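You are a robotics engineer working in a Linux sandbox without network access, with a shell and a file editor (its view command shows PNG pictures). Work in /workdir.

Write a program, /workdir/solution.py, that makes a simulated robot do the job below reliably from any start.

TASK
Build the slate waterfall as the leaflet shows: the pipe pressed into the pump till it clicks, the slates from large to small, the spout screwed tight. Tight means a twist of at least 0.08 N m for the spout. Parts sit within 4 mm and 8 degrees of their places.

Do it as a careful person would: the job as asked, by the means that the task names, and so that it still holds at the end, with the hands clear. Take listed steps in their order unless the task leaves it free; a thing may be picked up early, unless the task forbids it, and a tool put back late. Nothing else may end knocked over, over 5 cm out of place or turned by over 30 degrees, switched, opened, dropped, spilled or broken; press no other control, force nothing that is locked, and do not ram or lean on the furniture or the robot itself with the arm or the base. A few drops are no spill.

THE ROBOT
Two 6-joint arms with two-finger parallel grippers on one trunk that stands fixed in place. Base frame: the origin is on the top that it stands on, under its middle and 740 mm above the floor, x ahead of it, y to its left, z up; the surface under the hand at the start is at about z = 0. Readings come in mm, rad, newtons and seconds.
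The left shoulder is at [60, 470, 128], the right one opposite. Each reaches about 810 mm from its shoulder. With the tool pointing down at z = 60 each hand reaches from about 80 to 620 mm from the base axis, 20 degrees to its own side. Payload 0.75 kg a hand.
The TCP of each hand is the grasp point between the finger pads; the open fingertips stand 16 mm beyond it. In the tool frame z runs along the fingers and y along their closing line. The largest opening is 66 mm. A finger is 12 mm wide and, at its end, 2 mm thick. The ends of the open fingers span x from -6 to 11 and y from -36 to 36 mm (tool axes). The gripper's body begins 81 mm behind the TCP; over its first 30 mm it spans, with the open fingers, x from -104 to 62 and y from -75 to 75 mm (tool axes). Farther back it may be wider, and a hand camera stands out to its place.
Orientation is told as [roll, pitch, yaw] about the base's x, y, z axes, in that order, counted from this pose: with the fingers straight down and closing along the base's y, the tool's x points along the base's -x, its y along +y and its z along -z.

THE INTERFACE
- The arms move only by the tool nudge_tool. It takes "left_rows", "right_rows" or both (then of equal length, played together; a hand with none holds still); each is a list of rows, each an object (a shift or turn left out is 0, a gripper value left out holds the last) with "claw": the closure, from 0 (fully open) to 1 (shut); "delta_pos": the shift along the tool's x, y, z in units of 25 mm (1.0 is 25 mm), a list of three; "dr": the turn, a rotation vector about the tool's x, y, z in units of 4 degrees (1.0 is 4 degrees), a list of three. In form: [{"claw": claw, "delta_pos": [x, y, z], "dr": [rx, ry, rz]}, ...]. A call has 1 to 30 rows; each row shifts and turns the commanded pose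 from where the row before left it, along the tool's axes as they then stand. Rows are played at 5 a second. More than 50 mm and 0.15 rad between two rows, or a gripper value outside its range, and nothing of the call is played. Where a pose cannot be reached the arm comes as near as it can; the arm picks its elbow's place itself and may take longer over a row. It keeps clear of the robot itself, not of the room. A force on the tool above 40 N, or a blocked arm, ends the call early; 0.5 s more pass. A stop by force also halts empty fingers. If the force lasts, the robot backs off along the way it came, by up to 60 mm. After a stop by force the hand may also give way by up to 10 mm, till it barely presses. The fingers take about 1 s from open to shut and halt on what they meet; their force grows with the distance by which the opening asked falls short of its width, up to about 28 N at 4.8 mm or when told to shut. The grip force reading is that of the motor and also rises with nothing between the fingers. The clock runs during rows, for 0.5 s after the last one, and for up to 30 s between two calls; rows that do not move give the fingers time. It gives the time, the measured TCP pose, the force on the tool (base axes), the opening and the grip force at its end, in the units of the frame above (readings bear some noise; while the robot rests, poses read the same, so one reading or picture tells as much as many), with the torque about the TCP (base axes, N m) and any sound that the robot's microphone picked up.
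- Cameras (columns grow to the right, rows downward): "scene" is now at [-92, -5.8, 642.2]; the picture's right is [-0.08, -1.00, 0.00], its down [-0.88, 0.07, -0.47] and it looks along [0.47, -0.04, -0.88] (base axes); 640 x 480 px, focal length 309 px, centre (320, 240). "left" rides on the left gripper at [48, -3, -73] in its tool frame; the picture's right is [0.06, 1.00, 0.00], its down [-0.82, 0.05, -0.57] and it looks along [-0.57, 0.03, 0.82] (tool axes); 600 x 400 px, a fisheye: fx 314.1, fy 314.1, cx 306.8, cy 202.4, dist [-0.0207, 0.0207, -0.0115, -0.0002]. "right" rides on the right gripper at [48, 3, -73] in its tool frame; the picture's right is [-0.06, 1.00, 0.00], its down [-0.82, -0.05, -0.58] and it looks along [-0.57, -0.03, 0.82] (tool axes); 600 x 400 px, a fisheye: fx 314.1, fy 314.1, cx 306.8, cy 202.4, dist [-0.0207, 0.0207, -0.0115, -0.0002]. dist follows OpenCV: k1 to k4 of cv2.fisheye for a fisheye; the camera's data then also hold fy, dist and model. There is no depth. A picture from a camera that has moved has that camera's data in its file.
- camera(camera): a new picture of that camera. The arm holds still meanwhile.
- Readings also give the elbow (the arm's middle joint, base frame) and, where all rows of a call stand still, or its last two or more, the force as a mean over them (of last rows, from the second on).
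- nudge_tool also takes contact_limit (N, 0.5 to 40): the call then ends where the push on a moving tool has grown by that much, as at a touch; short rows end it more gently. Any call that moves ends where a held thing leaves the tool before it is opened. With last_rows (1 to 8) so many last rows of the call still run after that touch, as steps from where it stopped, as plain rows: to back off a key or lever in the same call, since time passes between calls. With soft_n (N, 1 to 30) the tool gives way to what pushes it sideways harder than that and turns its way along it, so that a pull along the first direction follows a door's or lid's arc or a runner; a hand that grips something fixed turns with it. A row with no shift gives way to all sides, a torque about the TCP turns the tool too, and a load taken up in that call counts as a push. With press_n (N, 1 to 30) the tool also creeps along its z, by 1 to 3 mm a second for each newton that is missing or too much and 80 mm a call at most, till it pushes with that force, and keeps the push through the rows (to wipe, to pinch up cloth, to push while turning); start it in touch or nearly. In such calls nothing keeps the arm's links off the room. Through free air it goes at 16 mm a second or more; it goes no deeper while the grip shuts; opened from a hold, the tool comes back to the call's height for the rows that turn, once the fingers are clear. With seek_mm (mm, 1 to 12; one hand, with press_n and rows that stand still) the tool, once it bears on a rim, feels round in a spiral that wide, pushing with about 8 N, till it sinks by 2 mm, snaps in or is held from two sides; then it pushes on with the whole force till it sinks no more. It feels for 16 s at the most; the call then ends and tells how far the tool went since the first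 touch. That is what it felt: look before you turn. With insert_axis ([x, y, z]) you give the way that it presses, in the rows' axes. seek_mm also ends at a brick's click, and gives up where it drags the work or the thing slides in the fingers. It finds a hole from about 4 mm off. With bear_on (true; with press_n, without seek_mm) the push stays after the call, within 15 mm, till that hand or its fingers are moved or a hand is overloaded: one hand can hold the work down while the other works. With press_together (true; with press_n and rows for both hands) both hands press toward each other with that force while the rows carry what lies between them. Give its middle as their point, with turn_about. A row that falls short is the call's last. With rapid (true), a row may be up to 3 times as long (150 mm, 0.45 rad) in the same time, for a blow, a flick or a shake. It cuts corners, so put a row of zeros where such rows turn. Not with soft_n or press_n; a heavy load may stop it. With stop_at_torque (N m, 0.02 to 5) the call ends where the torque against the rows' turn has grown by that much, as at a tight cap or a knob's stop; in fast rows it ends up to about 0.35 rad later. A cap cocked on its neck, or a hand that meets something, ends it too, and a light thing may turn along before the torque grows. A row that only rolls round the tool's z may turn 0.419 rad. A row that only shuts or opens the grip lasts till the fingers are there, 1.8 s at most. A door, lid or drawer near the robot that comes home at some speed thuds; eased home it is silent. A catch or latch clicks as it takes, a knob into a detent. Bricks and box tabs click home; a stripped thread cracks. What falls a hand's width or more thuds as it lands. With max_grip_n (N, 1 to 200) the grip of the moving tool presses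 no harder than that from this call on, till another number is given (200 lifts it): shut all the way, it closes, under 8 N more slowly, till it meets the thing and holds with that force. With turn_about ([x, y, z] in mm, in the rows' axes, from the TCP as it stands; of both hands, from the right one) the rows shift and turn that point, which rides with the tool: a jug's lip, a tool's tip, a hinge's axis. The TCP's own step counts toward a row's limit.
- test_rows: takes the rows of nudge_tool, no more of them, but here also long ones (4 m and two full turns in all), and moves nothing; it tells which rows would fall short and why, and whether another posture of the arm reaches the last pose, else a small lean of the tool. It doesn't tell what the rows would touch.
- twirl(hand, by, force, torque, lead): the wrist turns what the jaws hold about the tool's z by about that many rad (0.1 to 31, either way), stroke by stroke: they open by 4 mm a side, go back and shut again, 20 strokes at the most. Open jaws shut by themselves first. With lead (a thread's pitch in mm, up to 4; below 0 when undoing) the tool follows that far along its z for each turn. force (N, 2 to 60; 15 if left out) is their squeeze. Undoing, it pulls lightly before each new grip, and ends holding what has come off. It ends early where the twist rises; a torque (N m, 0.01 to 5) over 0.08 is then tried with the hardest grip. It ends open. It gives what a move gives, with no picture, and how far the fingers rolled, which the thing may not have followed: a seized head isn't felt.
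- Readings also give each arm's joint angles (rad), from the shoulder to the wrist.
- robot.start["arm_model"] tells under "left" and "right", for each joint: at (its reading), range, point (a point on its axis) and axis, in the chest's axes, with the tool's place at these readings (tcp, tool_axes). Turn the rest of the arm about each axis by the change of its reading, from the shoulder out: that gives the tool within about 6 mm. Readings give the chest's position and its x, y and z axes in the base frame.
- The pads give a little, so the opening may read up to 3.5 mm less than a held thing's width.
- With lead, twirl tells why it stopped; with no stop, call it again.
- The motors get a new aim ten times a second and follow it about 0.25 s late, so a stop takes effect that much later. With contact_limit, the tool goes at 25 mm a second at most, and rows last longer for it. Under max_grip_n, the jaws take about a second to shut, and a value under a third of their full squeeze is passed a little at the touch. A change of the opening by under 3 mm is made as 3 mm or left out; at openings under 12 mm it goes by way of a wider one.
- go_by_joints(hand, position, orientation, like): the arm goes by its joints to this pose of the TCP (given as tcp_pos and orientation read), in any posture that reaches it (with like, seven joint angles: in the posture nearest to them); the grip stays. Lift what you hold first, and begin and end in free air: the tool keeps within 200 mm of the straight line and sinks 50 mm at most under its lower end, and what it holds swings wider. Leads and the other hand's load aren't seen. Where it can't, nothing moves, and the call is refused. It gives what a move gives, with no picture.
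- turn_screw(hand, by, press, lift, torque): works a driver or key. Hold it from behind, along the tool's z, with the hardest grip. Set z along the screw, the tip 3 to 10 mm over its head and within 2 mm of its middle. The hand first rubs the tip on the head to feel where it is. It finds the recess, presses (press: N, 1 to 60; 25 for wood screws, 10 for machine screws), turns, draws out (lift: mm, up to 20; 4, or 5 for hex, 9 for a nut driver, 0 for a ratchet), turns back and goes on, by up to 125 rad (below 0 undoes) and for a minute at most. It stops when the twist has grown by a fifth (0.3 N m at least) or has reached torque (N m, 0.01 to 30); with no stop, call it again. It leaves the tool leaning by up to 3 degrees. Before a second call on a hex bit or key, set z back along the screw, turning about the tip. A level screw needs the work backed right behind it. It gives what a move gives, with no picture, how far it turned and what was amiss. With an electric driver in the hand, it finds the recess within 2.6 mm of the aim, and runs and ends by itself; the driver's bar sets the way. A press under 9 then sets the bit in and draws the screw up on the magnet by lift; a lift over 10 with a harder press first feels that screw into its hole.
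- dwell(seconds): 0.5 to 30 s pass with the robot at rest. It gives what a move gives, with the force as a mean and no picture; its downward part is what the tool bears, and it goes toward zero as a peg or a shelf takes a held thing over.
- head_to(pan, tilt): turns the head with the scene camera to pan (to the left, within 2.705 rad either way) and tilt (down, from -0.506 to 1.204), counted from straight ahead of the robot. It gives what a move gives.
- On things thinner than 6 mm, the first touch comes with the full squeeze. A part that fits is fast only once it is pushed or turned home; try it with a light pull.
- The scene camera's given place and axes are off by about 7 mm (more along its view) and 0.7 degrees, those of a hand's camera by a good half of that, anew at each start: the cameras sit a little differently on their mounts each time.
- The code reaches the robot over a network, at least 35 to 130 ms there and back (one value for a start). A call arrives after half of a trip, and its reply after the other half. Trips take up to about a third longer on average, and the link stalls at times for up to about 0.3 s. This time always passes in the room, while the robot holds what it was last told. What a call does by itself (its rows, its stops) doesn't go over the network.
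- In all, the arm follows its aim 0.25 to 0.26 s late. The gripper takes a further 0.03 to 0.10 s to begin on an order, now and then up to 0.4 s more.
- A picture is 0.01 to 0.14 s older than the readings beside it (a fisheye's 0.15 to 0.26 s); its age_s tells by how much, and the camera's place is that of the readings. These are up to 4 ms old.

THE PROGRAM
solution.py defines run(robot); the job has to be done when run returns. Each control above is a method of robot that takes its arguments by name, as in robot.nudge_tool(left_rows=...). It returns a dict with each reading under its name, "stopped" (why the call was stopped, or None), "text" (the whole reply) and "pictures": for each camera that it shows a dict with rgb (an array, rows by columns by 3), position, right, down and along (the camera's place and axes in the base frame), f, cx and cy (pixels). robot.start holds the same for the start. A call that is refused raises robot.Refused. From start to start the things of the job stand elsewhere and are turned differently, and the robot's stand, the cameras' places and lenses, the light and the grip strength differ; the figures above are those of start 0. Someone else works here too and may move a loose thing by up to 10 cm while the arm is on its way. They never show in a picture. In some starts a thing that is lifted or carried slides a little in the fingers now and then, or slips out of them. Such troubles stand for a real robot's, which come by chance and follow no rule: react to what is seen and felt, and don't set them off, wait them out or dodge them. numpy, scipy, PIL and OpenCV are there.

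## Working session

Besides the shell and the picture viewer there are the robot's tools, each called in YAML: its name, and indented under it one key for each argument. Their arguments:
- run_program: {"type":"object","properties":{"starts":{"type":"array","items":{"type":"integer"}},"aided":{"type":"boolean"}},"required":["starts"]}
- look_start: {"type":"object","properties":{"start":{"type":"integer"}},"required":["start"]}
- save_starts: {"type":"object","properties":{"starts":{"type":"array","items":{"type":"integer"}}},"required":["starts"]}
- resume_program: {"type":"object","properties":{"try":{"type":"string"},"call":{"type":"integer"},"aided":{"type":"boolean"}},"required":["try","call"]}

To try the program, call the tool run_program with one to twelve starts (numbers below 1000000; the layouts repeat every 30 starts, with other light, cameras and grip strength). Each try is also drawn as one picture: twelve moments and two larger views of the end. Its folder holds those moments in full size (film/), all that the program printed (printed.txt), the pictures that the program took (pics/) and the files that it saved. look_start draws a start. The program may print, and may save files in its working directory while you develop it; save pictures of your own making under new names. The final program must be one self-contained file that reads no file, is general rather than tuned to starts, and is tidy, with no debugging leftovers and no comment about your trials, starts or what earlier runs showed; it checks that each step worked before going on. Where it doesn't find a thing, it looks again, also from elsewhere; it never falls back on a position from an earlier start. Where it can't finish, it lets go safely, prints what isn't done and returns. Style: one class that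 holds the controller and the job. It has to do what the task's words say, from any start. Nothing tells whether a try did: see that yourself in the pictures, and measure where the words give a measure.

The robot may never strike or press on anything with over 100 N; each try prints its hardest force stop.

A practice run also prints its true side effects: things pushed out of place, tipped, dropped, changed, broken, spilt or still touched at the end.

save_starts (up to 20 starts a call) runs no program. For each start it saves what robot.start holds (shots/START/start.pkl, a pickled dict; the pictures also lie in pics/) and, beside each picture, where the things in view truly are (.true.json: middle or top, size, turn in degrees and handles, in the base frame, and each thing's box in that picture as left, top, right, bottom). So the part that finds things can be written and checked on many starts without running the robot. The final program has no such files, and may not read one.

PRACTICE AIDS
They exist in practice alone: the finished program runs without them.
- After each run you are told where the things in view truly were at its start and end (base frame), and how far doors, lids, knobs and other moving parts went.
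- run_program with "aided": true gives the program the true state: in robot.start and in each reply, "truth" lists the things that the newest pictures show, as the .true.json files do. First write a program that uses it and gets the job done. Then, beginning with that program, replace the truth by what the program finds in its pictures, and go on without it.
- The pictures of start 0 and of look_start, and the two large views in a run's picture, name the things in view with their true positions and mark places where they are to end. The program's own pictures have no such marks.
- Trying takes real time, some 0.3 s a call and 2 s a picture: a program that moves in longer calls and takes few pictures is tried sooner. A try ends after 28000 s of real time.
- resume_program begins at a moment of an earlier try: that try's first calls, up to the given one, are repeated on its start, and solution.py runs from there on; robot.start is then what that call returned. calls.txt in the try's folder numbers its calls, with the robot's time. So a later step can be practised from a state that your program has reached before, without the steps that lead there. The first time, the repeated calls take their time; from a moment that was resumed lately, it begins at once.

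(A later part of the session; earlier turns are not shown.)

```bash
cd /workdir; cat src/f_space.py src/c_parts.py; cat dev/hook.py
```

```text
# ---------------------------------------------------------------- free space
# The arms are rows of balls (x, y, z, radius); everything else is a box or a cylinder, rounded by some radius.

FINGER_BALLS = np.array([(-3.5, 1, 14, 2), (3.5, 1, 14, 2), (0, 2, 6, 6), (0, 4, -6, 8), (0, 7, -22, 12),
                         (0, 10, -42, 17), (0, 12, -62, 22)], float)
HAND_BALLS = np.array([(1, y, -102, 25) for y in (-54, -27, 0, 27, 54)] +
                      [(51, 0, -78, 16), (38, 0, -100, 14), (-30, 0, -107, 25), (-56, 0, -116, 26), (-80, 0, -125, 28), (-48, 0, -145, 22),
                       (0, 0, -145, 34), (0, 0, -195, 38)], float)


def make_box(pose, size, rounding=0.0, cylinder=False):
    """A box, or the cylinder within it, that stands on the origin of `pose`."""
    return Record(frame=inverse(pose @ upright(0, 0, size[2] / 2)), half=np.array(size) / 2 - rounding,
                  rounding=rounding, cylinder=cylinder)


def make_post(x, y, diameter, top, bottom=0.0, rounding=0.0):
    return make_box(upright(x, y, bottom), (diameter, diameter, top - bottom), rounding, True)


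def hand_balls(opening):
    finger = FINGER_BALLS + (0, opening / 2, 0, 0)
    return np.vstack([finger, finger * (1, -1, 1, 1), HAND_BALLS])


def arm_balls(hand, q, balls):
    """The balls of a whole arm (hand's `balls` first) for a stack of true joint vectors."""
    elbow, wrist, tcp, axes = chain(hand, np.atleast_2d(q))
    forearm = wrist[:, None] + (elbow - wrist)[:, None] * np.linspace(0.15, 1, 6)[:, None]
    centres = np.concatenate([tcp[:, None] + np.einsum("nij,kj->nki", axes, balls[:, :3]), forearm], 1)
    return centres, np.r_[balls[:, 3], [38] * 6]


def gaps(centres, radii, boxes):
    """For each ball, its distance from the nearest box."""
    least = np.full(centres.shape[:-1], 1e3)
    for box in boxes:
        local = np.abs(apply(box.frame, centres))
        if box.cylinder:
            local[..., 0], local[..., 1] = norm(local[..., :2]), 0
        beyond = local - box.half
        least = np.minimum(least, norm(np.maximum(beyond, 0)) + np.minimum(beyond.max(-1), 0) - box.rounding)
    return least - radii


def screened(eye, points, boxes):
    """For each point, whether a box stands between it and the eye."""
    hidden = np.zeros(len(points), bool)
    for box in boxes:
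        half = (box.half + 0.8 * box.rounding) * ((0.9, 0.9, 1) if box.cylinder else 1) - 0.5
        start, way = apply(box.frame, eye), (points - eye) @ box.frame[:3, :3].T + 1e-9
        near, far = np.sort([(-half - start) / way, (half - start) / way], axis=0)
        hidden |= np.maximum(near.max(1), 0) < np.minimum(far.min(1), 1)
    return hidden


def boxes_of(thing, in_stand=False):
    kind, pose, size = thing.kind, thing.pose, SHAPES[thing.kind].size
    if kind == "basin":
        return [make_box(pose @ upright(x, y), (length, width, 56)) for side in (-1, 1)
                for x, y, length, width in ((107.5 * side, 0, 5, 160), (0, 77.5 * side, 220, 5))]
    if kind == "deck":
        return [make_box(pose, (208, 148, 6)), make_box(pose, (28, 28, 21), cylinder=True)]
    if kind == "leaflet":
        return [make_box(pose @ make_pose(rotation=turn(1, math.radians(30))) @ upright(75, 0), (150, 440, 310))]
    stand = [make_post(*pose[:2, 3], 62, 30)] if kind == "stand" or kind == "pipe" and in_stand else []
    rounding = 0.2 * min(size) * (kind in ("cup", "spout", *SLATES))
    return stand if kind == "stand" else [make_box(pose, size, rounding, SHAPES[kind].round), *stand]


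def balls_of(kind, pose):
    """Points all over a part, as balls without a radius."""
    size = np.array(SHAPES[kind].size, float)
    steps = [np.linspace(0, side, int(side // 30) + 2) for side in size]
    points = np.stack(np.meshgrid(*steps), -1).reshape(-1, 3) - size * (0.5, 0.5, 0)
    return np.c_[apply(pose, points), np.zeros(len(points))]


FINGER_CORNERS = np.array([(-1, 0, 16), (8, 0, 16), (8, 2.5, 16), (-17, 3, -35), (29, 1, -52), (31, 28, -55),
                           (-22, 7, -81), (31, 40, -75)], float)
FIXTURES = [make_box(upright(0, 0), (96, 96, 50), 20), make_post(0, 0, 70, 90), make_post(-110, 0, 140, 720, 540),
            make_box(make_pose((0, 0, 65), turn(1, -0.23)), (46, 46, 560), 18), make_box(upright(820, 0), (200, 3000, 1500)),
            *(make_post(*SHOULDER[hand][:2], *size) for hand in HANDS for size in ((210, 10), (130, 150)))]
# The robot keeps its hands farther off its own shoulders than they need; within these domes a move may fall short.
SHOULDER_DOMES = [make_post(*SHOULDER[hand][:2], 260, 152, -300, 130) for hand in HANDS]


def hide_robot(view, arms):
    """Marks what the robot itself hides in a view."""
    hide(view, prism(circle(98, count=12), 0, 45), 1)
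    cube = prism(rectangle(1.6, 1.6), -0.8, 0.8)
    for hand, arm in arms.items():
        hide(view, prism(circle(190, SHOULDER[hand][:2] - (12, 0), 8), 0, 15), 1)
        hide(view, prism(circle(120, SHOULDER[hand][:2], 8), 0, 100), 1)
        if hand != view.hand:
            q = arm.q + joint_errors(arm.q, arm.calibration)
            (centres,), radii = arm_balls(hand, q, hand_balls(arm.opening))
            hide(view, np.vstack([end + 30 * cube for end in (SHOULDER[hand], chain(hand, q)[0])]))
            for centre, radius in zip(centres, radii):
                hide(view, centre + (radius + 5) * cube)
# ---------------------------------------------------------------- the kit
# A part's frame has its origin under its middle and x along its length.

def level(outline, z):
    return np.c_[outline, np.broadcast_to(z, len(outline))]


def make_shape(size, colour, patch, edges, profile=(), middle=None, tint=None, matt=True, shade=(-2, 2), details=(),
               leafy=False):
    """`colour` is the part's redness and blueness beside the table's, and `shade` the range of its brightness.
    `patch` holds points of that colour; the fringe round the part holds points that lack it.
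    `details` are edges that show only from close by."""
    outline = circle(size[0] + 16, count=12) if profile else loop(rectangle(size[0] + 14, size[1] + 14), 0)[::4, :2]
    return Record(size=size, colours=np.float32(colour).reshape(-1, 2), shade=shade, patch=patch, edges=np.vstack(edges),
                  fringe=level(outline, patch[:, 2].mean()), profile=profile, round=bool(profile), matt=matt,
                  middle=size[2] if middle is None else middle, tint=None if tint is None else np.array(tint),
                  details=details, leafy=leafy)


def frame_points(length, width, z):
    return loop(rectangle(length, width), z)[::3, :3]


def make_slate(length, width, colour):
    patch = level(np.vstack([oval(length * share, width * share)[::6] for share in (0.5, 0.8)]), 10)
    return make_shape((length, width, 10), colour, patch,
                      [loop(oval(length - 1.5, width - 1), 9.5, rough=0.8), hole(circle(13.6), 9.3)], shade=(-1.1, 0.6))


def make_pipe(lowest, middle, foot):
    """The pipe as it shows above the height `lowest`."""
    joints = np.linspace(lowest, 146, 5)
    return make_shape((12, 12, 158), (0.23, -0.53), level(np.zeros((12, 2)), np.linspace(65, 150, 12)),
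                      [loop(circle(6.6), 157.8, rough=0.4), *foot], middle=middle, matt=False,
                      profile=[(5.85, low, 5.85, high) for low, high in zip(joints, joints[1:])] + [(3.8, 149, 3.8, 157)])


def make_leaflet():
    """Its origin is the middle of the sheet's foot; the sheet leans back toward x."""
    edges = loop(rectangle(303, 426) + (151.5, 0), 0, rough=2.5)
    edges[:, :12] = (edges[:, :12].reshape(-1, 4, 3) @ LEAFLET_TILT.T * [[1], [1], [1], [0]]).reshape(-1, 12)
    patch, fringe = ((frame_points(303 + extra, 426 + extra, 0) + (151.5, 0, 0)) @ LEAFLET_TILT.T for extra in (-14, 40))
    shape = make_shape((100, 100, 263), (-0.18, 0.23), patch, [edges], middle=0, shade=(0.25, 2))
    shape.fringe = fringe
    return shape


LEAFLET_TILT = turn(1, math.radians(-60))
LEAFLET_CORNERS = np.array([(x, y, z) for x, z in ((8, 15), (152, 263), (152, 0)) for y in (-215, 215)])
SLATES = ("largest slate", "large slate", "middle slate", "small slate", "smallest slate")
SLATE_COLOURS = ((-0.26, 0.32), (-0.14, 0.34), (-0.28, 0.22), (-0.2, 0.26), (-0.24, 0.32))
CUP_HOLES = ((78, 46), (-78, -46))
DECK_DOTS = [(x, y) for x in range(-90, 91, 20) for y in range(-60, 61, 20)
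             if norm(np.array([(0, 0), *CUP_HOLES]) - (x, y)).min() > 25]
SHAPES = {
    "leaflet": make_leaflet(),
    "basin": make_shape((220, 160, 56), (-0.7, 0.28), frame_points(205, 145, 50),
                        [box_edges(220, 160, 56), hole(rectangle(210, 150), 56)], tint=(-1, 0.6, 0.4)),
    "pump": make_shape((40, 32, 34), (-0.18, 0.23), frame_points(30, 22, 34),
                       [box_edges(40, 32, 34), hole(circle(13), 34)], shade=(-1.6, 0.3)),
    "jacket": make_shape((58, 50, 26), (-0.76, 0.6), frame_points(50, 42, 26),
                         [box_edges(58, 50, 26), hole(rectangle(42, 34), 26)]),
    "pipe": make_pipe(30, 150, []),
    "held pipe": make_pipe(3, 43, [loop(circle(11.7), 2, -1)]),
    "built pipe": make_pipe(18, 0, []),
    "stand": make_shape((44, 44, 30), (-0.16, 0.14), frame_points(32, 32, 30), [box_edges(44, 44, 30)], matt=False),
    "deck": make_shape((208, 148, 21), (-0.16, 0.14), np.vstack([frame_points(90, 70, 6), frame_points(192, 132, 6)]),
                       [loop(rectangle(208, 148), 6), loop(circle(27.2), 21.2), hole(circle(13.3), 21.4),
                        *(hole(circle(35, centre), 6) for centre in CUP_HOLES)], middle=6, shade=(-0.4, 0.9),
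                       details=[hole(circle(4, dot), 6)[::3] for dot in DECK_DOTS]),
    "cup": make_shape((38, 38, 66), (-0.58, -0.8), level(np.vstack([circle(10, count=6), circle(22, count=12)]), 52),
                      [loop(circle(38), 38), hole(circle(34.5), 38), loop(circle(28), 0, -1, rough=0.5)],
                      [(14, 0, 17, 25), (19, 29, 19, 37)], middle=37, matt=False, leafy=True),
    "spacer": make_shape((24, 24, 14), [(0.36, -0.22), (0.24, -0.45)], np.vstack([level(circle(19, count=8), z) for z in (8, 14)]),
                         [loop(circle(23.8), 14), hole(circle(14.4), 14), loop(circle(24), 0, -1, rough=0.7)],
                         [(12, 0, 12, 14)]),
    "spout": make_shape((25, 25, 29), (0.14, -0.55), level(circle(16, count=12), 13),
                        [loop(circle(14), 29), hole(circle(7.5), 29), loop(circle(25), 11.5, rough=0.4),
                         loop(circle(25), 0, -1, rough=0.7)], [(12.5, 0, 12.5, 11.5)], middle=20, matt=False),
    **{name: make_slate(124 - 18 * rank, 56 - 4 * rank, SLATE_COLOURS[rank]) for rank, name in enumerate(SLATES)},
}


KIT = {"pump": 1, "jacket": 1, "pipe": 1, "deck": 1, "cup": 2, "spacer": 4, "spout": 1,
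       **{name: 1 for name in SLATES}}


def make_step(kind, z, entry, guide, xy=(0, 0), yaw=0, proud=0.0):
    """A part's place in the basin's frame, the height at which it meets its guide, and that guide.
    The hand lowers it to `rest`; it sinks, or is pressed or screwed down, for the last `proud` mm."""
    return Record(kind=kind, place=upright(*xy, z, math.radians(yaw)), entry=entry, guide=guide, rest=z + proud)


PIPE_FOOT = 26
PIPE_SHOULDER = PIPE_FOOT + 148
PIPE_TOP = PIPE_FOOT + 158
STEPS = [make_step("pump", 6, 12, "basin"), make_step("jacket", 12, 40, "pump"),
         make_step("pipe", PIPE_FOOT, 40, "pump", proud=1.2), make_step("deck", 46, PIPE_SHOULDER, "pipe"),
         *(make_step("cup", 23, 52, "deck", xy, proud=10) for xy in CUP_HOLES),
         *(step for rank, yaw in enumerate((0, 60, 120, 20)) for step in (
             make_step(SLATES[rank], 67 + 24 * rank, PIPE_SHOULDER, "pipe", yaw=yaw),
             make_step("spacer", 77 + 24 * rank, PIPE_SHOULDER, "pipe"))),
         make_step(SLATES[4], 163, PIPE_SHOULDER, "pipe", yaw=90), make_step("spout", 173, PIPE_TOP, "pipe", proud=7)]
INTO_STAND = make_step("pipe", 5, 30, "stand")


def make_hold(tip, depth, widths, squeeze=200, leans=(24, 30, 38, 18, 10, 0, 46, -12, -24)):
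    """How a part is gripped: the fingertips' height above its foot, how far up the pads its axis crosses
    them, its width for each heading of the hand (degrees from its length), the force, and the hand's leans."""
    return Record(tip=tip, depth=depth, widths=widths, squeeze=squeeze, leans=leans)


ASKEW_WIDTHS = ({12: 60}, {20: 59}, {30: 59}, {25: 52, 45: 58}, {35: 46, 65: 51, 90: 52})
HOLDS = {"pump": make_hold(14, 9, {0: 32, 90: 40}), "jacket": make_hold(7, 9, {0: 50}, squeeze=9),
         "pipe": make_hold(31, 12, {0: 12}, leans=(41,)),
         "stud": make_hold(148.5, 4, {0: 8}, leans=(0, 10, 18, 26, 34, -12)),
         "deck": make_hold(9, 6, {heading: 28 for heading in range(0, 180, 15)}, leans=(41,)),
         "cup": make_hold(22, 10.5, {0: 38}, squeeze=15), "spacer": make_hold(2.5, 6, {0: 24}),
         "spout": make_hold(1.5, 5, {0: 25}),
         **{name: make_hold(1.5, 4.5, {0: SHAPES[name].size[1]}) for name in SLATES},
         **{f"{name} askew": make_hold(1.5, 4.5, {side * heading: width for heading, width in widths.items() for side in (1, -1)})
            for name, widths in zip(SLATES, ASKEW_WIDTHS)}}


def make_grip(kind, heading, lean):
    """One way to hold a part; its pose is the tool's in the part's frame."""
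    hold, slant = HOLDS[kind], math.radians(lean)
    axes = tool_axes(math.radians(heading), slant)
    height = hold.tip + hold.depth * math.cos(slant) + max(5.5 * math.sin(slant), -3.5 * math.sin(slant))
    return Record(pose=make_pose(height * UP - axes @ (2.5, 0, 16 - hold.depth), axes), lean=lean, squeeze=hold.squeeze,
                  width=hold.widths[heading], narrowest=SHAPES[kind.replace(" askew", "")].size[1] if "askew" in kind else hold.widths[heading])


def stances(kind, pose):
    """The poses in which a part looks the same."""
    count = 24 if SHAPES[kind].round else 2
    return [pose @ upright(0, 0, 0, 2 * math.pi * k / count) for k in range(count)]


def nearest_stance(kind, pose, like):
    return min(stances(kind, pose), key=lambda stance: abs(wrap(yaw_of(stance) - yaw_of(like))))




# ======== development hook (not part of the solution)
import pickle, traceback, time, functools
np.set_printoptions(precision=1, suppress=True, linewidth=200)
LOG = Record(steps=[], fits=[], views=[], job=None, t=0, truth={}, depth=0, pics=0, calls=0, images={})
def pp(P): return "(%.1f %.1f %.1f y%.1f t%.1f)" % (*P[:3, 3], math.degrees(yaw_of(P)), math.degrees(tilt_of(P)))
LINES = []
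def say(*a): LINES.append(" ".join(map(str, ("%4.0f" % LOG.t, *a))))
class Spy:
    def __init__(s, r): s.r = r; s.start = r.start; s.Refused = r.Refused
    def __getattr__(s, n):
        def f(**k):
            LOG.calls += 1
            try: r = getattr(s.r, n)(**k)
            except s.r.Refused as e: say("REFUSED", n, e); raise
            LOG.t = r.get("time_s", LOG.t)
            if n == "camera": LOG.pics += 1; LOG.last = r["pictures"][k["camera"]]; LOG.truth = r.get("truth", [])
            extra = [l for l in r["text"].splitlines() if l and not l.startswith(("time_s", "left_", "right_", "chest", "head pan", "Picture", "picture", "left joints", "right joints", "stopped in"))]
            if n in ("twirl",) or r.get("stopped") or "press_n" in k or any(w in r["text"] for w in ("heard", "short")): say("REPLY", n, r.get("stopped"), extra)
            return r
        return f
_mv = make_view
def make_view(p):
    v = _mv(p); v.index = LOG.pics; LOG.images[v.index] = cv2.imencode('.jpg', np.asarray(p['rgb']), [1, 97, cv2.IMWRITE_JPEG_SAMPLING_FACTOR, cv2.IMWRITE_JPEG_SAMPLING_FACTOR_444])[1]; return v
_fit = fit
NAMES = {id(s): k for k, s in SHAPES.items()}
def fit(views, shape, pose, *a, **k):
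    r = _fit(views, shape, pose, *a, **k)
    import sys
    who = sys._getframe(1).f_code.co_name
    if who not in ("detect", "stand_support") and (who != "sight_basin" or r.support > 0.75):
        LOG.fits.append(dict(who=who, kind=NAMES.get(id(shape), "?"), t=LOG.t, pose=r.pose, start=pose, support=r.support, seen=r.seen, tools={h: LOG.job.tool(h) for h in HANDS}, args=(a, k),
                             views=[(v.index, v.hand, v.pose.copy(), v.lens, m.uv.astype(np.float32), m.agree.astype(np.float16), np.packbits(v.free > 0.5)) for v, m in zip(views, r.matches)]))
        if who == "<genexpr>" and shape is not SHAPES["basin"]: who = "measure"
        if who in ("measure", "approach", "check_guide") or who in VERBOSE:
            d = inverse(pose) @ r.pose
            say("fit#%d" % (len(LOG.fits) - 1), who, NAMES.get(id(shape)), "sup %.2f seen %.2f n%d" % (r.support, r.seen, len(r.matches[-1].agree)), "moved", d[:3, 3], np.degrees(to_rotvec(d[:3, :3])),
                *(["rel", pp(inverse(LOG.job.basin.pose) @ r.pose)] if who == "measure" else []))
    return r
VERBOSE = ()
def trace(name, before=None, after=None):
    f = getattr(Builder, name)
    def g(self, *a, **k):
        LOG.job = self
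        if before: say(name, before(self, *a, **k))
        LOG.depth += 1
        try: r = f(self, *a, **k)
        except RuntimeError as e:
            if not getattr(e, "told", 0): e.told = 1; say("TROUBLE in", name, e)
            raise
        finally: LOG.depth -= 1
        if after: say(name, "->", after(self, r, *a, **k))
        return r
    setattr(Builder, name, g)
def tr(thing):
    T = [t for t in LOG.truth if norm(thing.pose[:2, 3] - t["centre"][:2]) < 20]
    return "".join(" true %s %s y%.0f" % (t["name"], t["centre"], t["yaw"]) for t in T[:1])
def plan_text(s, p, *a, **k): return p and "%s lean %d w %d cost %.1f from %s to %s" % (p.hand, p.grip.lean, p.grip.width, p.cost, pp(p.start), p.end is not None and pp(p.end))
trace("survey", None, lambda s, r: "leaflets " + str([l.pose[:2, 3] for l in s.leaflets]) + " " + " ".join("%s(%.0f,%.0f)%.2f" % (t.kind.split()[0], *t.pose[:2, 3], t.score) for t in s.loose))
trace("confirm", None, lambda s, r, h, t: "%s %s %s %s %.2f #%d" % (r, h, t.kind, pp(t.pose), t.score, len(LOG.fits) - 1) + tr(t))
trace("inspect", None, lambda s, r, h: h + " basin " + pp(s.basin.pose) + tr(s.basin))
def checkpoint(s, name):
    d = {k: v for k, v in s.__dict__.items() if k not in ("robot", "overview")}
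    class P(pickle.Pickler):
        def persistent_id(_, o):
            if isinstance(o, Record) and hasattr(o, "tones"): return "view"
            if isinstance(o, Record) and hasattr(o, "entry"): return "step%d" % [id(x) for x in STEPS].index(id(o))
    with open("ck_%s_%d.pkl" % (name, LOG.calls), "wb") as f: P(f).dump(d)
def restore(robot, blob):
    import io, base64, zlib
    class U(pickle.Unpickler):
        def persistent_load(_, p): return None if p == "view" else STEPS[int(p[4:])]
    s = Builder.__new__(Builder); s.__dict__.update(U(io.BytesIO(zlib.decompress(base64.b64decode(blob)))).load()); s.robot = robot; s.overview = None; LOG.job = s
    return s
_comp = Builder.complete
def complete(s, st):
    if LOG.t > TMAX: raise SystemError("too long")
    if not s.setbacks: checkpoint(s, "%02d" % [id(x) for x in STEPS].index(id(st)))
    say("install ======== " + st.kind); return _comp(s, st)
Builder.complete = complete
TMAX = 4500
_tight = Builder.tighten
def tighten(s, t):
    checkpoint(s, "tight"); return _tight(s, t)
Builder.tighten = tighten
_rec = Builder.recover
def recover(s):
    LOG.rec = getattr(LOG, "rec", 0) + 1
    if LOG.rec > MAXREC: raise SystemError("too many recoveries")
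    return _rec(s)
MAXREC = 8
Builder.recover = recover
trace("plan_direct", None, None) ; trace("plan_relay", None, plan_text)
trace("pick", lambda s, t, p, *a: t.kind + " " + plan_text(s, p), lambda s, r, t, p, *a: "width %.1f" % s.arms[p.hand].opening)
trace("complete"); trace("begin"); trace("plan_regrip", None, plan_text); trace("review", None, lambda s, r: r and "FAULT " + r); trace("tighten", None, lambda s, r, t: s.tight)
trace("press_home", None, lambda s, r, h: s.clicked); trace("put_down", lambda s, h, p: pp(p)); trace("place", lambda s, h, st: h); trace("recover", lambda s: ""); trace("fetch")
_steer = Builder.steer
STEPLOG = []
def steer(s, h, pose, point=(0, 0, 0), *aa, **k):
    a = s.arms[h]; rec = dict(t=LOG.t, hand=h, aim0=a.aim.copy(), q0=a.q.copy(), wanted=s.joints_for(h, pose), held=a.held and a.held.kind, trim=a.trim.copy())
    r = _steer(s, h, pose, point, *aa, **k); rec.update(aim=a.aim.copy(), q=a.q.copy(), miss=r, force=a.force); LOG.steps.append(rec); STEPLOG.append("%.0f:%.1f,%.1f,%.1f|%.0f" % (apply(pose, point)[2], *r, s.arms[h].force[2])); return r
Builder.steer = steer
def flush(s, r, *a, **k):
    t = " ".join(STEPLOG if len(STEPLOG) < 14 else STEPLOG[2:9] + [".."] + STEPLOG[-5:]); STEPLOG.clear(); return ("CONTACT " if r else "") + t
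trace("lower", None, flush); trace("ease_in", None, lambda s, r, h, *a: str(r) + pp(s.held_pose(h)))
trace("stroke", None, lambda s, r, *a: STEPLOG.clear() or " ".join("%.0f" % (100 * x) for x in r))
def _enter_text(s, r, *a):
    t = "%s after %d steps: " % (r, len(STEPLOG)) + " ".join(STEPLOG[-14:]); STEPLOG.clear(); return t
trace("enter", None, _enter_text)
trace("insert", None, lambda s, r, h, st, g: "%s rel %s" % (r, pp(inverse(g) @ s.held_pose(h))))
def _hold_text(s, r, h, *a):
    d = inverse(LOG.before) @ s.arms[h].held.pose
    return "#%d sup %.2f moved %s %s at %s w%.1f" % (len(LOG.fits) - 1, s.arms[h].held.support or 0, d[:3, 3], np.degrees(to_rotvec(d[:3, :3])), pp(s.held_pose(h)), s.arms[h].opening)
_ch = Builder.check_hold
def check_hold(s, h, *a):
    LOG.before = s.arms[h].held.pose; return _ch(s, h, *a)
Builder.check_hold = check_hold
trace("check_hold", None, _hold_text)
_so = Builder.set_opening
def set_opening(s, h, w, **k):
    if STEPLOG: say("steps", flush(s, None))
    return _so(s, h, w, **k)
Builder.set_opening = set_opening
_adjust = adjust
def adjust(S, c):
    r = _adjust(S, c); LOG.rms = r; return r
_cal = Builder.calibrate
def calibrate(s, h):
    had = bool(s.arms[h].sightings); _cal(s, h)
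    if not had: say("calibrated", h, np.round(LOG.rms, 2).tolist(), np.degrees(s.arms[h].calibration[:6]), s.arms[h].calibration[6:9])
Builder.calibrate = calibrate
_run = run
def run(robot):
    t0 = time.process_time()
    try: _run(Spy(robot))
    except Exception as e: print(repr(e) if isinstance(e, (RuntimeError, SystemError)) else traceback.format_exc()[-700:])
    pickle.dump((LOG.fits, LOG.images), open("fits.pkl", "wb")); pickle.dump(LOG.steps, open("steps.pkl", "wb")); open("log.txt", "w").write("\n".join(LINES) + "\n"); print("rec", getattr(LOG, "rec", 0), "END t=%.0f cpu=%.0f pics=%d" % (LOG.t, time.process_time() - t0, LOG.pics))
```

```bash
cd /workdir; cat src/a_math.py | sed -n 1,236p
```

```text
"""Builds the slate waterfall: pump, jacket, pipe, deck, cups, slates with spacers, spout."""
import itertools
import math
from types import SimpleNamespace as Record

import cv2
import numpy as np
from scipy.spatial.transform import Rotation

# ---------------------------------------------------------------- poses and the arms' kinematics
# Lengths are in mm, angles in rad. A pose is a 4 x 4 matrix. Joint vectors leave out the
# dummy joint and count about the same axes on both arms.

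HANDS = ("left", "right")
OTHER = {"left": "right", "right": "left"}
UP = np.array([0.0, 0.0, 1.0])
TOOL_DOWN = np.diag([-1.0, 1.0, -1.0])
SHOULDER = {"left": np.array([60.0, 470.0, 128.0]), "right": np.array([60.0, -470.0, 128.0])}
JOINT_SIGN = {"left": np.array([-1, 1, 1, -1, 1, -1]), "right": np.ones(6)}
JOINT_LOW = np.array([-3.0, -1.765, 0.35, -2.7, 0.22, -2.9])
JOINT_HIGH = np.array([3.0, 1.17, 3.05, 2.7, 2.15, 2.9])
JOINT_STIFFNESS = np.array([300.0, 300.0, 300.0, 80.0, 80.0, 80.0])
UPPER_ARM = np.array([59.5, 0.0, 300.0])
FOREARM = 300.0
HAND_LENGTH = 199.8
FULL_OPENING = 66.0


def turn(axis, angle):
    """Rotation matrix about a base axis (0, 1, 2); an array of angles gives a stack of them."""
    angle = np.asarray(angle, float)
    out = np.zeros(angle.shape + (3, 3))
    i, j = (axis + 1) % 3, (axis + 2) % 3
    out[..., axis, axis] = 1
    out[..., i, i] = out[..., j, j] = np.cos(angle)
    out[..., j, i] = np.sin(angle)
    out[..., i, j] = -out[..., j, i]
    return out


def from_rotvec(vector):
    return Rotation.from_rotvec(vector).as_matrix()


def to_rotvec(matrix):
    return Rotation.from_matrix(matrix).as_rotvec()


def wrap(angle, period=2 * math.pi):
    return (angle + period / 2) % period - period / 2


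def norm(vectors):
    return np.linalg.norm(vectors, axis=-1)


def make_pose(position=(0, 0, 0), rotation=np.eye(3)):
    pose = np.eye(4)
    pose[:3, :3], pose[:3, 3] = rotation, position
    return pose


def upright(x, y, z=0.0, yaw=0.0):
    return make_pose((x, y, z), turn(2, yaw))


def inverse(pose):
    return make_pose(-pose[:3, :3].T @ pose[:3, 3], pose[:3, :3].T)


def apply(pose, points):
    return np.asarray(points, float) @ pose[:3, :3].T + pose[:3, 3]


def shifted(pose, step):
    return make_pose(pose[:3, 3] + step, pose[:3, :3])


def yaw_of(pose):
    return math.atan2(pose[1, 0], pose[0, 0])


def tilt_of(pose):
    return math.acos(min(1.0, abs(pose[2, 2])))


def tool_axes(heading, lean=0.0, roll=0.0):
    """Fingers down, the camera looking toward `heading`; `lean` swings the fingertips that way."""
    return turn(2, heading) @ turn(1, -lean) @ turn(0, roll) @ TOOL_DOWN


def facing(direction):
    """Axes whose z points along `direction`."""
    return turn(2, math.atan2(direction[1], direction[0])) @ turn(1, math.atan2(norm(direction[:2]), direction[2]))


def chain(hand, q):
    """Elbow, wrist, TCP and tool axes for joint angles q (one vector or a stack)."""
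    q = np.asarray(q, float)
    upper = turn(2, q[..., 0]) @ turn(1, q[..., 1])
    fore = upper @ turn(1, q[..., 2])
    axes = fore @ turn(2, q[..., 3]) @ turn(1, q[..., 4]) @ turn(2, q[..., 5])
    elbow = SHOULDER[hand] + upper @ UPPER_ARM
    wrist = elbow + FOREARM * fore[..., 2]
    return elbow, wrist, wrist + HAND_LENGTH * axes[..., 2], axes


def forward(hand, q):
    return make_pose(*chain(hand, q)[2:])


def backward(hand, pose, flipped=False):
    """Joint angles with the elbow up that give this pose, or None beyond the reach."""
    wrist = pose[:3, 3] - HAND_LENGTH * pose[:3, 2] - SHOULDER[hand]
    upper, span = norm(UPPER_ARM), norm(wrist)
    if not 40 < span < upper + FOREARM:
        return None
    slope = math.atan2(norm(wrist[:2]), wrist[2])
    shoulder = slope - math.acos((upper ** 2 + span ** 2 - FOREARM ** 2) / (2 * upper * span))
    shoulder -= math.atan2(UPPER_ARM[0], UPPER_ARM[2])
    fore = slope + math.acos((FOREARM ** 2 + span ** 2 - upper ** 2) / (2 * FOREARM * span))
    waist = math.atan2(wrist[1], wrist[0])
    rest = (turn(2, waist) @ turn(1, fore)).T @ pose[:3, :3]
    roll, bend = math.atan2(rest[1, 2], rest[0, 2]), math.acos(np.clip(rest[2, 2], -1, 1))
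    spin = math.atan2(rest[2, 1], -rest[2, 0])
    if flipped:
        roll, bend, spin = wrap(roll + math.pi), -bend, wrap(spin + math.pi)
    return np.array([waist, shoulder, fore - shoulder, roll, bend, spin])


def lead(hand, q, way=0.0):
    """How far the commands have to lead the joints, against the arm's weight and against the friction
    of joints that are to move forward (`way` 1) or backward (-1)."""
    elbow, wrist = (((point - SHOULDER[hand]) * turn(2, q[..., 0])[..., 0]).sum(-1) for point in chain(hand, q)[:2])
    weight, friction = np.zeros_like(q), np.zeros_like(q) + (5.7, 0, 8, 2.5, 2.6, 4)
    weight[..., 1], weight[..., 2], friction[..., 1] = (110 - wrist) / 19, (elbow - wrist) / 30, np.abs(wrist) / 39
    return (weight + friction * way) / 1000


def leverage(hand, q, point):
    """How far a point of the tool moves with each joint (3 x 6, mm/rad)."""
    tcp, axes = chain(hand, np.vstack([q, q + 1e-5 * np.eye(6)]))[2:]
    places = tcp + axes @ point
    return (places[1:] - places[0]).T / 1e-5


def thrust(hand, q, point):
    """How far the commands have to lead the joints for each newton with which a point of the tool pushes down."""
    return -leverage(hand, q, point)[2] / 1000 / JOINT_STIFFNESS


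def way_of(change):
    return np.clip(change / 1.2e-3, -1, 1)


# An arm's calibration: joint offsets, the camera's shift and turn on its mount, the base's shift
# and tilt, and the sag of shoulder and elbow at full stretch. These are their expected sizes.
CALIBRATION_SPREAD = np.r_[np.radians([1.0, 0.6, 0.6, 2.5, 2.0, 2.5]), [3.5] * 3, np.radians([0.4] * 3),
                           [2.5, 2.5, 1.5], np.radians([0.12, 0.12]), np.radians([0.3, 0.3])]


def joint_errors(q, calibration):
    errors = np.zeros_like(q) + calibration[:6]
    fore = np.sin(q[..., 1] + q[..., 2])
    errors[..., 1] += calibration[17] * (np.sin(q[..., 1] + 0.2) + fore) / 2
    errors[..., 2] += calibration[18] * fore
    return errors


def base_error(hand, calibration):
    tilt = turn(0, calibration[15]) @ turn(1, calibration[16])
    return make_pose(SHOULDER[hand] - tilt @ SHOULDER[hand] + calibration[12:15], tilt)


def true_tool(hand, q, calibration):
    """Where the TCP and the tool axes truly are when the motors read q."""
    base = base_error(hand, calibration)
    tcp, axes = chain(hand, q + joint_errors(q, calibration))[2:]
    return apply(base, tcp), base[:3, :3] @ axes


def true_mount(mount, calibration):
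    return make_pose(mount[:3, 3] + calibration[6:9], from_rotvec(calibration[9:12]) @ mount[:3, :3])


# ---------------------------------------------------------------- cameras

def project(lens, points):
    """Pixels of points given in the camera's frame."""
    x, y, z = np.moveaxis(points, -1, 0)
    if lens.dist is None:
        scale = 1 / np.maximum(z, 1e-3)
    else:
        radius = np.hypot(x, y) + 1e-9
        angle = np.minimum(np.arctan2(radius, z), 1.45)
        scale = angle * np.polyval(np.r_[lens.dist[::-1], 1], angle ** 2) / radius
    return np.stack([lens.cx + lens.fx * scale * x, lens.cy + lens.fy * scale * y], -1)


def pixels(view, points):
    return project(view.lens, (np.asarray(points, float) - view.pose[:3, 3]) @ view.pose[:3, :3])


def sample(image, uv):
    """Interpolated values of an image at pixels uv (any shape), zero outside of it."""
    flat = np.asarray(uv, np.float32).reshape(-1, 2)
    padded = np.zeros((-(-max(len(flat), 1) // 512) * 512, 2), np.float32)
    padded[:len(flat)] = flat
    values = cv2.remap(image, padded.reshape(-1, 512, 2), None, cv2.INTER_LINEAR)
    return values.reshape((-1,) + image.shape[2:])[:len(flat)].reshape(uv.shape[:-1] + image.shape[2:])


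def blur(image, sigma):
    return cv2.GaussianBlur(image, (0, 0), sigma)


def tones(rgb):
    """Log brightness, redness and blueness."""
    red, green, blue = np.moveaxis(np.log(rgb.astype(np.float32) + 12), -1, 0)
    return np.stack([(red + green + blue) / 3, red - green, blue - green], -1)


def make_view(picture):
    lens = Record(fx=picture["f"], fy=picture.get("fy", picture["f"]), cx=picture["cx"], cy=picture["cy"],
                  dist=np.array(picture["dist"]) if picture.get("dist") is not None else None)
    axes = from_rotvec(to_rotvec(np.array([picture["right"], picture["down"], picture["along"]]).T))
    rgb = blur(np.asarray(picture["rgb"], np.float32), 0.7)
    free = np.zeros(rgb.shape[:2], np.float32)
    free[3:-3, 3:-3] = 1
    if lens.dist is not None:
        rows, columns = np.indices(free.shape)
        free[np.hypot(columns - lens.cx, rows - lens.cy) > 1.02 * lens.fx] = 0
    return Record(lens=lens, pose=make_pose(picture["position"], axes), rgb=rgb, tones=tones(rgb), free=free,
                  hand=None, q=None, fields={})
```

```bash
cd /workdir; for s in 96 99; do echo "#### $s"; cat runs/049_start$s/log.txt | cut -c1-260 | awk '!seen[substr($0,6,70)]++' | head -60; done
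```

```text
#### 96
  20 survey -> leaflets [array([527. , 213.4]), array([ 533.9, -689. ])] large(105,13)0.97 largest(109,163)0.97 small(557,-65)0.94 deck(418,511)0.91 smallest(392,-306)0.90 middle(437,-33)0.90 pipe(274,523)0.90 spout(318,-189)0.87 spacer(486,-145)0.81 spacer(42
  92 calibrated left [0.27, 0.19, 0.33, 0.41, 0.25, 0.35, 0.3, 0.24, 0.26] [ 0.3 -0.1 -0.1 -2.8 -1.1  0.4] [-6.6  0.7  2.8]
 102 inspect -> left basin (336.5 196.0 -0.1 y106.2 t0.0) true waterfall basin [335.0, 201.0, 28.0] y-73
 102 install ======== pump
 107 confirm -> True left pump (193.8 375.1 0.0 y115.2 t0.0) 1.97 #38 true cordless pump [190.0, 378.0, 17.0] y-64
 107 pick pump left lean 18 w 32 cost 2.5 from (193.8 375.1 0.0 y115.2 t0.0) to (336.5 196.0 6.0 y-73.8 t0.0)
 118 fit#39 approach pump sup 0.97 seen 0.97 n88 moved [-0.1 -0.3 -0.5] [0. 0. 0.]
 125 steps 60:0.9,-0.5,0.6|2 50:0.4,-0.1,-0.2|2 42:-0.3,-0.0,0.0|2 35:-0.1,-0.5,0.4|2 29:-0.4,0.2,-0.3|2 24:0.2,-0.4,-0.4|1 20:-0.3,0.1,-0.1|2
 131 check_hold -> #40 sup 0.90 moved [0. 0. 0.] [-0.2  0.1  0. ] at (194.7 374.0 100.5 y115.2 t0.6) w31.6
 131 pick -> width 31.6
 131 place left
 144 check_hold -> #41 sup 0.90 moved [ 0. -0. -0.] [ 0. -0.  0.] at (336.2 196.5 98.7 y-73.7 t0.1) w31.6
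 147 check_hold -> #51 sup 0.90 moved [ 0.7 -0.  -1.9] [ 0.1 -2.1  0.2] at (335.9 196.6 38.5 y-73.4 t1.9) w31.6
 147 fit#52 check_guide basin sup 0.96 seen 0.24 n51 moved [-0.2 -0.  -0.1] [ 0.   0.  -0.1]
 147 fit#53 check_guide basin sup 0.96 seen 0.24 n51 moved [-0.1  0.  -0. ] [ 0.  0. -0.]
 152 lower -> 36:-1.1,2.0,-2.1|-1 30:-1.2,0.6,-1.2|0 25:-0.4,0.2,-0.8|2 21:-0.6,1.2,-0.6|1 18:0.5,-0.4,-0.9|0
 155 enter -> True after 4 steps: 17:0.8,0.1,-0.1|-1 14:-0.4,0.2,-0.9|0 10:0.6,-0.0,0.2|0 8:0.3,0.1,-0.3|2
 157 lower -> CONTACT 7:-0.3,-0.3,-0.5|-1 4:-0.2,0.0,1.7|7 1:0.0,-0.4,4.5|12
 157 insert -> True rel (0.4 -0.1 -0.5 y0.2 t0.4)
 173 fit#59 measure pump sup 0.91 seen 1.00 n98 moved [-0.  -0.2 -0.1] [0.1 0.2 0.5] rel (0.0 0.2 5.9 y-179.5 t0.2)
 173 inspect -> left basin (336.5 195.9 -0.0 y106.1 t0.0) true waterfall basin [335.0, 201.0, 28.0] y-73
 173 review -> None
 173 install ======== jacket
 200 confirm -> False left jacket (444.0 141.4 0.0 y17.4 t0.0) 0.49 #60
 214 confirm -> True left jacket (93.8 597.8 0.0 y37.8 t0.0) 1.92 #62 true filter jacket [87.0, 600.0, 13.0] y-141
 214 plan_relay -> left lean -12 w 50 cost 15.6 from (93.8 597.8 0.0 y37.8 t0.0) to (225.0 0.0 0.0 y-90.0 t0.0)
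 214 pick jacket left lean -12 w 50 cost 14.6 from (93.8 597.8 0.0 y37.8 t0.0) to (336.3 195.7 12.0 y-73.4 t0.0)
 222 REPLY nudge_tool None ["left hand out of reach, approached as far as the arm can: row 4 (row 4: the arm would meet the robot's body; short by 7.0 mm and 0.0 rad)"]
 222 REFUSED go_by_joints it found no way there; nothing moved
 222 TROUBLE in pick the robot refused go_by_joints: it found no way there; nothing moved
 222 recover 
 230 confirm -> True left jacket (93.9 597.8 0.0 y37.8 t0.0) 1.93 #64 true filter jacket [87.0, 600.0, 13.0] y-141
 230 plan_relay -> left lean 0 w 50 cost 16.9 from (93.9 597.8 0.0 y37.8 t0.0) to (225.0 0.0 0.0 y-90.0 t0.0)
 230 pick jacket left lean 0 w 50 cost 15.6 from (93.9 597.8 0.0 y37.8 t0.0) to (336.3 195.7 12.0 y-73.4 t0.0)
 238 TROUBLE in recover the robot refused go_by_joints: it found no way there; nothing moved
#### 99
  17 survey -> leaflets [array([470.6,  42.8]), array([ 477.4, -839.9])] jacket(184,345)0.96 large(430,-375)0.95 smallest(115,69)0.95 deck(382,428)0.94 largest(306,-200)0.94 small(616,-291)0.94 middle(104,-271)0.93 spout(193,-245)0.82 spacer(224,-336)0.80 spac
  91 calibrated left [0.23, 0.39, 0.26, 0.32, 0.42, 0.39, 0.3] [-0.1  0.  -0.3 -2.1 -1.5  2.3] [ 2.5 -5.5 -4.9]
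 100 inspect -> left basin (300.1 47.8 -0.0 y153.4 t0.0) true waterfall basin [299.0, 54.0, 28.0] y-26
 100 install ======== pump
 144 calibrated right [0.34, 0.41, 0.29, 0.38, 0.43, 0.33, 0.29] [ 0.5 -0.4  0.1 -0.5 -2.2  1.2] [-2.2  2.3  3. ]
 150 REPLY nudge_tool stopped in row 25 (right hand): the force on the tool passed its limit at 47 N (the readings are from after the stop); the commanded pose is now the measured one ['stops so far: 1, the hardest at 47 N']
 150 TROUBLE in confirm the right arm was stopped: stopped in row 25 (right hand): the force on the tool passed its limit at 47 N (the readings are from after the stop); the commanded pose is now the measured one
 150 recover 
 155 confirm -> False right pump (588.4 -279.3 0.0 y160.0 t0.0) 0.67 #60
 168 confirm -> True left pump (318.2 291.9 0.0 y109.9 t0.0) 1.98 #64 true cordless pump [314.0, 298.0, 17.0] y110
 168 pick pump left lean 18 w 32 cost 3.0 from (318.2 291.9 0.0 y-70.1 t0.0) to (300.1 47.8 6.0 y-26.6 t0.0)
 176 fit#65 approach pump sup 0.51 seen 1.00 n93 moved [-0. -0. -0.] [0. 0. 0.]
 176 TROUBLE in pick the pump isn't where it was
 183 confirm -> False left pump (318.2 291.9 0.0 y109.9 t0.0) 1.98 #66
 187 confirm -> True left pump (380.9 272.2 0.0 y107.2 t0.0) 1.95 #70 true cordless pump [376.0, 279.0, 17.0] y108
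 187 pick pump left lean 24 w 32 cost 3.2 from (380.9 272.2 0.0 y-72.8 t0.0) to (300.1 47.8 6.0 y-26.6 t0.0)
 194 fit#71 approach pump sup 0.94 seen 1.00 n93 moved [0.2 0.6 0.4] [0.  0.  0.7]
 201 steps 61:-1.9,0.9,-1.8|2 51:-0.2,1.6,-0.8|3 43:0.4,1.9,-1.8|2 36:-0.2,0.2,-0.1|2 30:0.6,0.4,-0.2|2 25:0.1,-1.7,0.6|2 21:-0.7,-0.3,-0.5|2
 207 check_hold -> #72 sup 0.87 moved [-0.4 -0.8  0.3] [-0.   0.3 -0.3] at (378.5 272.7 98.9 y-73.1 t0.6) w31.6
 207 pick -> width 31.6
 207 place left
 212 check_hold -> #82 sup 0.89 moved [ 0.2  0.1 -3.5] [ 0.1 -0.5  0.4] at (299.2 47.7 94.6 y-26.2 t0.3) w31.6
 216 check_hold -> #83 sup 0.90 moved [0. 0. 0.] [ 0. -0.  0.] at (298.4 50.8 38.4 y-26.4 t0.7) w31.6
 216 fit#84 check_guide basin sup 0.97 seen 0.28 n60 moved [ 0.1 -0.   0.2] [ 0.  0. -0.]
 216 fit#85 check_guide basin sup 0.97 seen 0.28 n60 moved [ 0.1 -0.   0. ] [0. 0. 0.]
 219 lower -> 36:-0.7,1.9,-1.2|2 30:-0.0,1.4,-1.5|1 25:0.3,1.1,-1.0|1 21:-1.3,-0.3,-0.6|1 18:-0.8,0.5,-0.6|0
 222 enter -> True after 3 steps: 17:-0.6,0.2,0.4|-0 14:-0.5,0.8,-1.1|2 10:-0.4,0.2,-1.9|0
 224 lower -> CONTACT 7:-0.5,0.4,-1.0|3 4:0.4,-0.6,2.2|8 1:0.6,-0.8,4.9|12
 224 insert -> True rel (1.0 -0.5 -0.1 y-0.1 t0.2)
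 239 fit#91 measure pump sup 0.87 seen 1.00 n92 moved [ 0.3 -0.2  0.2] [0.2 0.2 0.2] rel (-0.3 0.2 6.1 y-179.8 t0.3)
 239 inspect -> left basin (300.0 47.9 0.0 y153.4 t0.0) true waterfall basin [299.0, 54.0, 28.0] y-26
 239 review -> None
 239 install ======== jacket
 246 confirm -> True left jacket (196.2 347.9 0.0 y-4.5 t0.0) 1.97 #94 true filter jacket [190.0, 352.0, 13.0] y-4
 246 plan_relay -> left lean -24 w 50 cost 18.5 from (196.2 347.9 0.0 y175.5 t0.0) to (75.0 200.0 0.0 y-90.0 t0.0)
 246 pick jacket left lean -24 w 50 cost 18.1 from (196.2 347.9 0.0 y175.5 t0.0) to (300.2 47.3 12.0 y153.6 t0.0)
 262 fit#95 approach jacket sup 0.93 seen 1.00 n107 moved [-0.7  0.2  1.2] [0.  0.  0.1]
 265 REPLY nudge_tool None ["left hand out of reach, approached as far as the arm can: row 1 (row 1: the arm would meet the robot's body; short by 5.0 mm and 0.0 rad)", 'stops so far: 1, the hardest at 47 N']
 269 steps 54:-1.7,-0.7,-0.9|3 44:-1.7,-1.1,4.0|3 36:-1.7,-1.1,11.9|3 29:-0.9,-1.9,18.3|4 23:-0.9,-1.6,23.9|3 18:-0.9,-1.6,28.9|4 14:-0.9,-1.5,32.9|3
 274 TROUBLE in pick the fingers didn't get the jacket
 289 confirm -> True left jacket (195.6 347.7 1.2 y-4.5 t0.0) 1.97 #98 true filter jacket [190.0, 352.0, 13.0] y-4
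 289 plan_relay -> left lean -24 w 50 cost 18.1 from (195.6 347.7 1.2 y175.5 t0.0) to (75.0 200.0 0.0 y-90.0 t0.0)
 289 pick jacket left lean -24 w 50 cost 17.3 from (195.6 347.7 1.2 y175.5 t0.0) to (300.2 47.3 12.0 y153.6 t0.0)
 307 fit#99 approach jacket sup 0.83 seen 1.00 n107 moved [-0.3  0.6  0.1] [0.  0.  0.2]
 314 steps 54:-1.5,1.3,-1.5|2 44:-1.1,0.8,5.2|4 36:-1.1,0.8,13.0|4 29:-1.1,0.8,19.9|5 23:-1.1,0.9,25.9|3 18:-1.2,0.9,30.8|5 14:-1.2,0.9,34.8|4
 335 confirm -> True left jacket (195.6 347.8 1.3 y-4.6 t0.0) 1.96 #102 true filter jacket [190.0, 352.0, 13.0] y-4
 335 plan_relay -> left lean -24 w 50 cost 19.9 from (195.6 347.8 1.3 y175.4 t0.0) to (75.0 200.0 0.0 y-90.0 t0.0)
 335 pick jacket left lean -24 w 50 cost 18.7 from (195.6 347.8 1.3 y175.4 t0.0) to (300.2 47.3 12.0 y153.6 t0.0)
 352 fit#103 approach jacket sup 0.94 seen 1.00 n107 moved [-0.3  0.4 -0. ] [0.  0.  0.1]
 358 steps 54:-0.2,-0.4,0.7|2 44:-0.1,-0.3,3.6|4 36:-0.1,-0.8,10.7|3 29:-0.1,-0.8,17.7|4 23:-0.1,-0.7,23.6|3 18:-0.1,-0.7,28.5|4 14:-0.1,-0.7,32.5|4
 379 confirm -> True left jacket (195.5 347.7 1.3 y-4.6 t0.0) 1.97 #106 true filter jacket [190.0, 352.0, 13.0] y-4
 379 plan_relay -> left lean -24 w 50 cost 20.7 from (195.5 347.7 1.3 y175.4 t0.0) to (75.0 200.0 0.0 y-90.0 t0.0)
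 379 pick jacket left lean -24 w 50 cost 19.1 from (195.5 347.7 1.3 y175.4 t0.0) to (300.2 47.3 12.0 y153.6 t0.0)
 396 fit#107 approach jacket sup 0.88 seen 1.00 n107 moved [-0.1  0.6 -0.2] [0.  0.  0.3]
 403 steps 54:-0.7,0.3,-0.7|2 44:-0.6,-0.1,4.3|3 36:-0.1,-0.6,11.6|3 29:-0.1,-0.7,18.5|4 23:-0.1,-0.7,24.4|4 18:-0.1,-0.7,29.3|5 14:-0.1,-0.6,33.3|4
 424 confirm -> True left jacket (195.4 347.8 1.1 y-4.6 t0.0) 1.97 #110 true filter jacket [190.0, 352.0, 13.0] y-4
 424 plan_relay -> left lean -24 w 50 cost 22.0 from (195.4 347.8 1.1 y175.4 t0.0) to (75.0 200.0 0.0 y-90.0 t0.0)
 424 pick jacket left lean -24 w 50 cost 20.0 from (195.4 347.8 1.1 y175.4 t0.0) to (300.2 47.3 12.0 y153.6 t0.0)
 441 fit#111 approach jacket sup 0.97 seen 1.00 n107 moved [ 0.   0.4 -0.4] [0.  0.  0.2]
 448 steps 54:-0.8,0.8,-0.2|2 44:-0.6,0.2,5.1|2 36:-0.7,0.3,13.0|3 29:-0.7,0.3,19.9|3 23:-0.7,0.4,25.8|3 18:-0.7,0.4,30.8|3 14:-0.7,0.4,34.8|3
```

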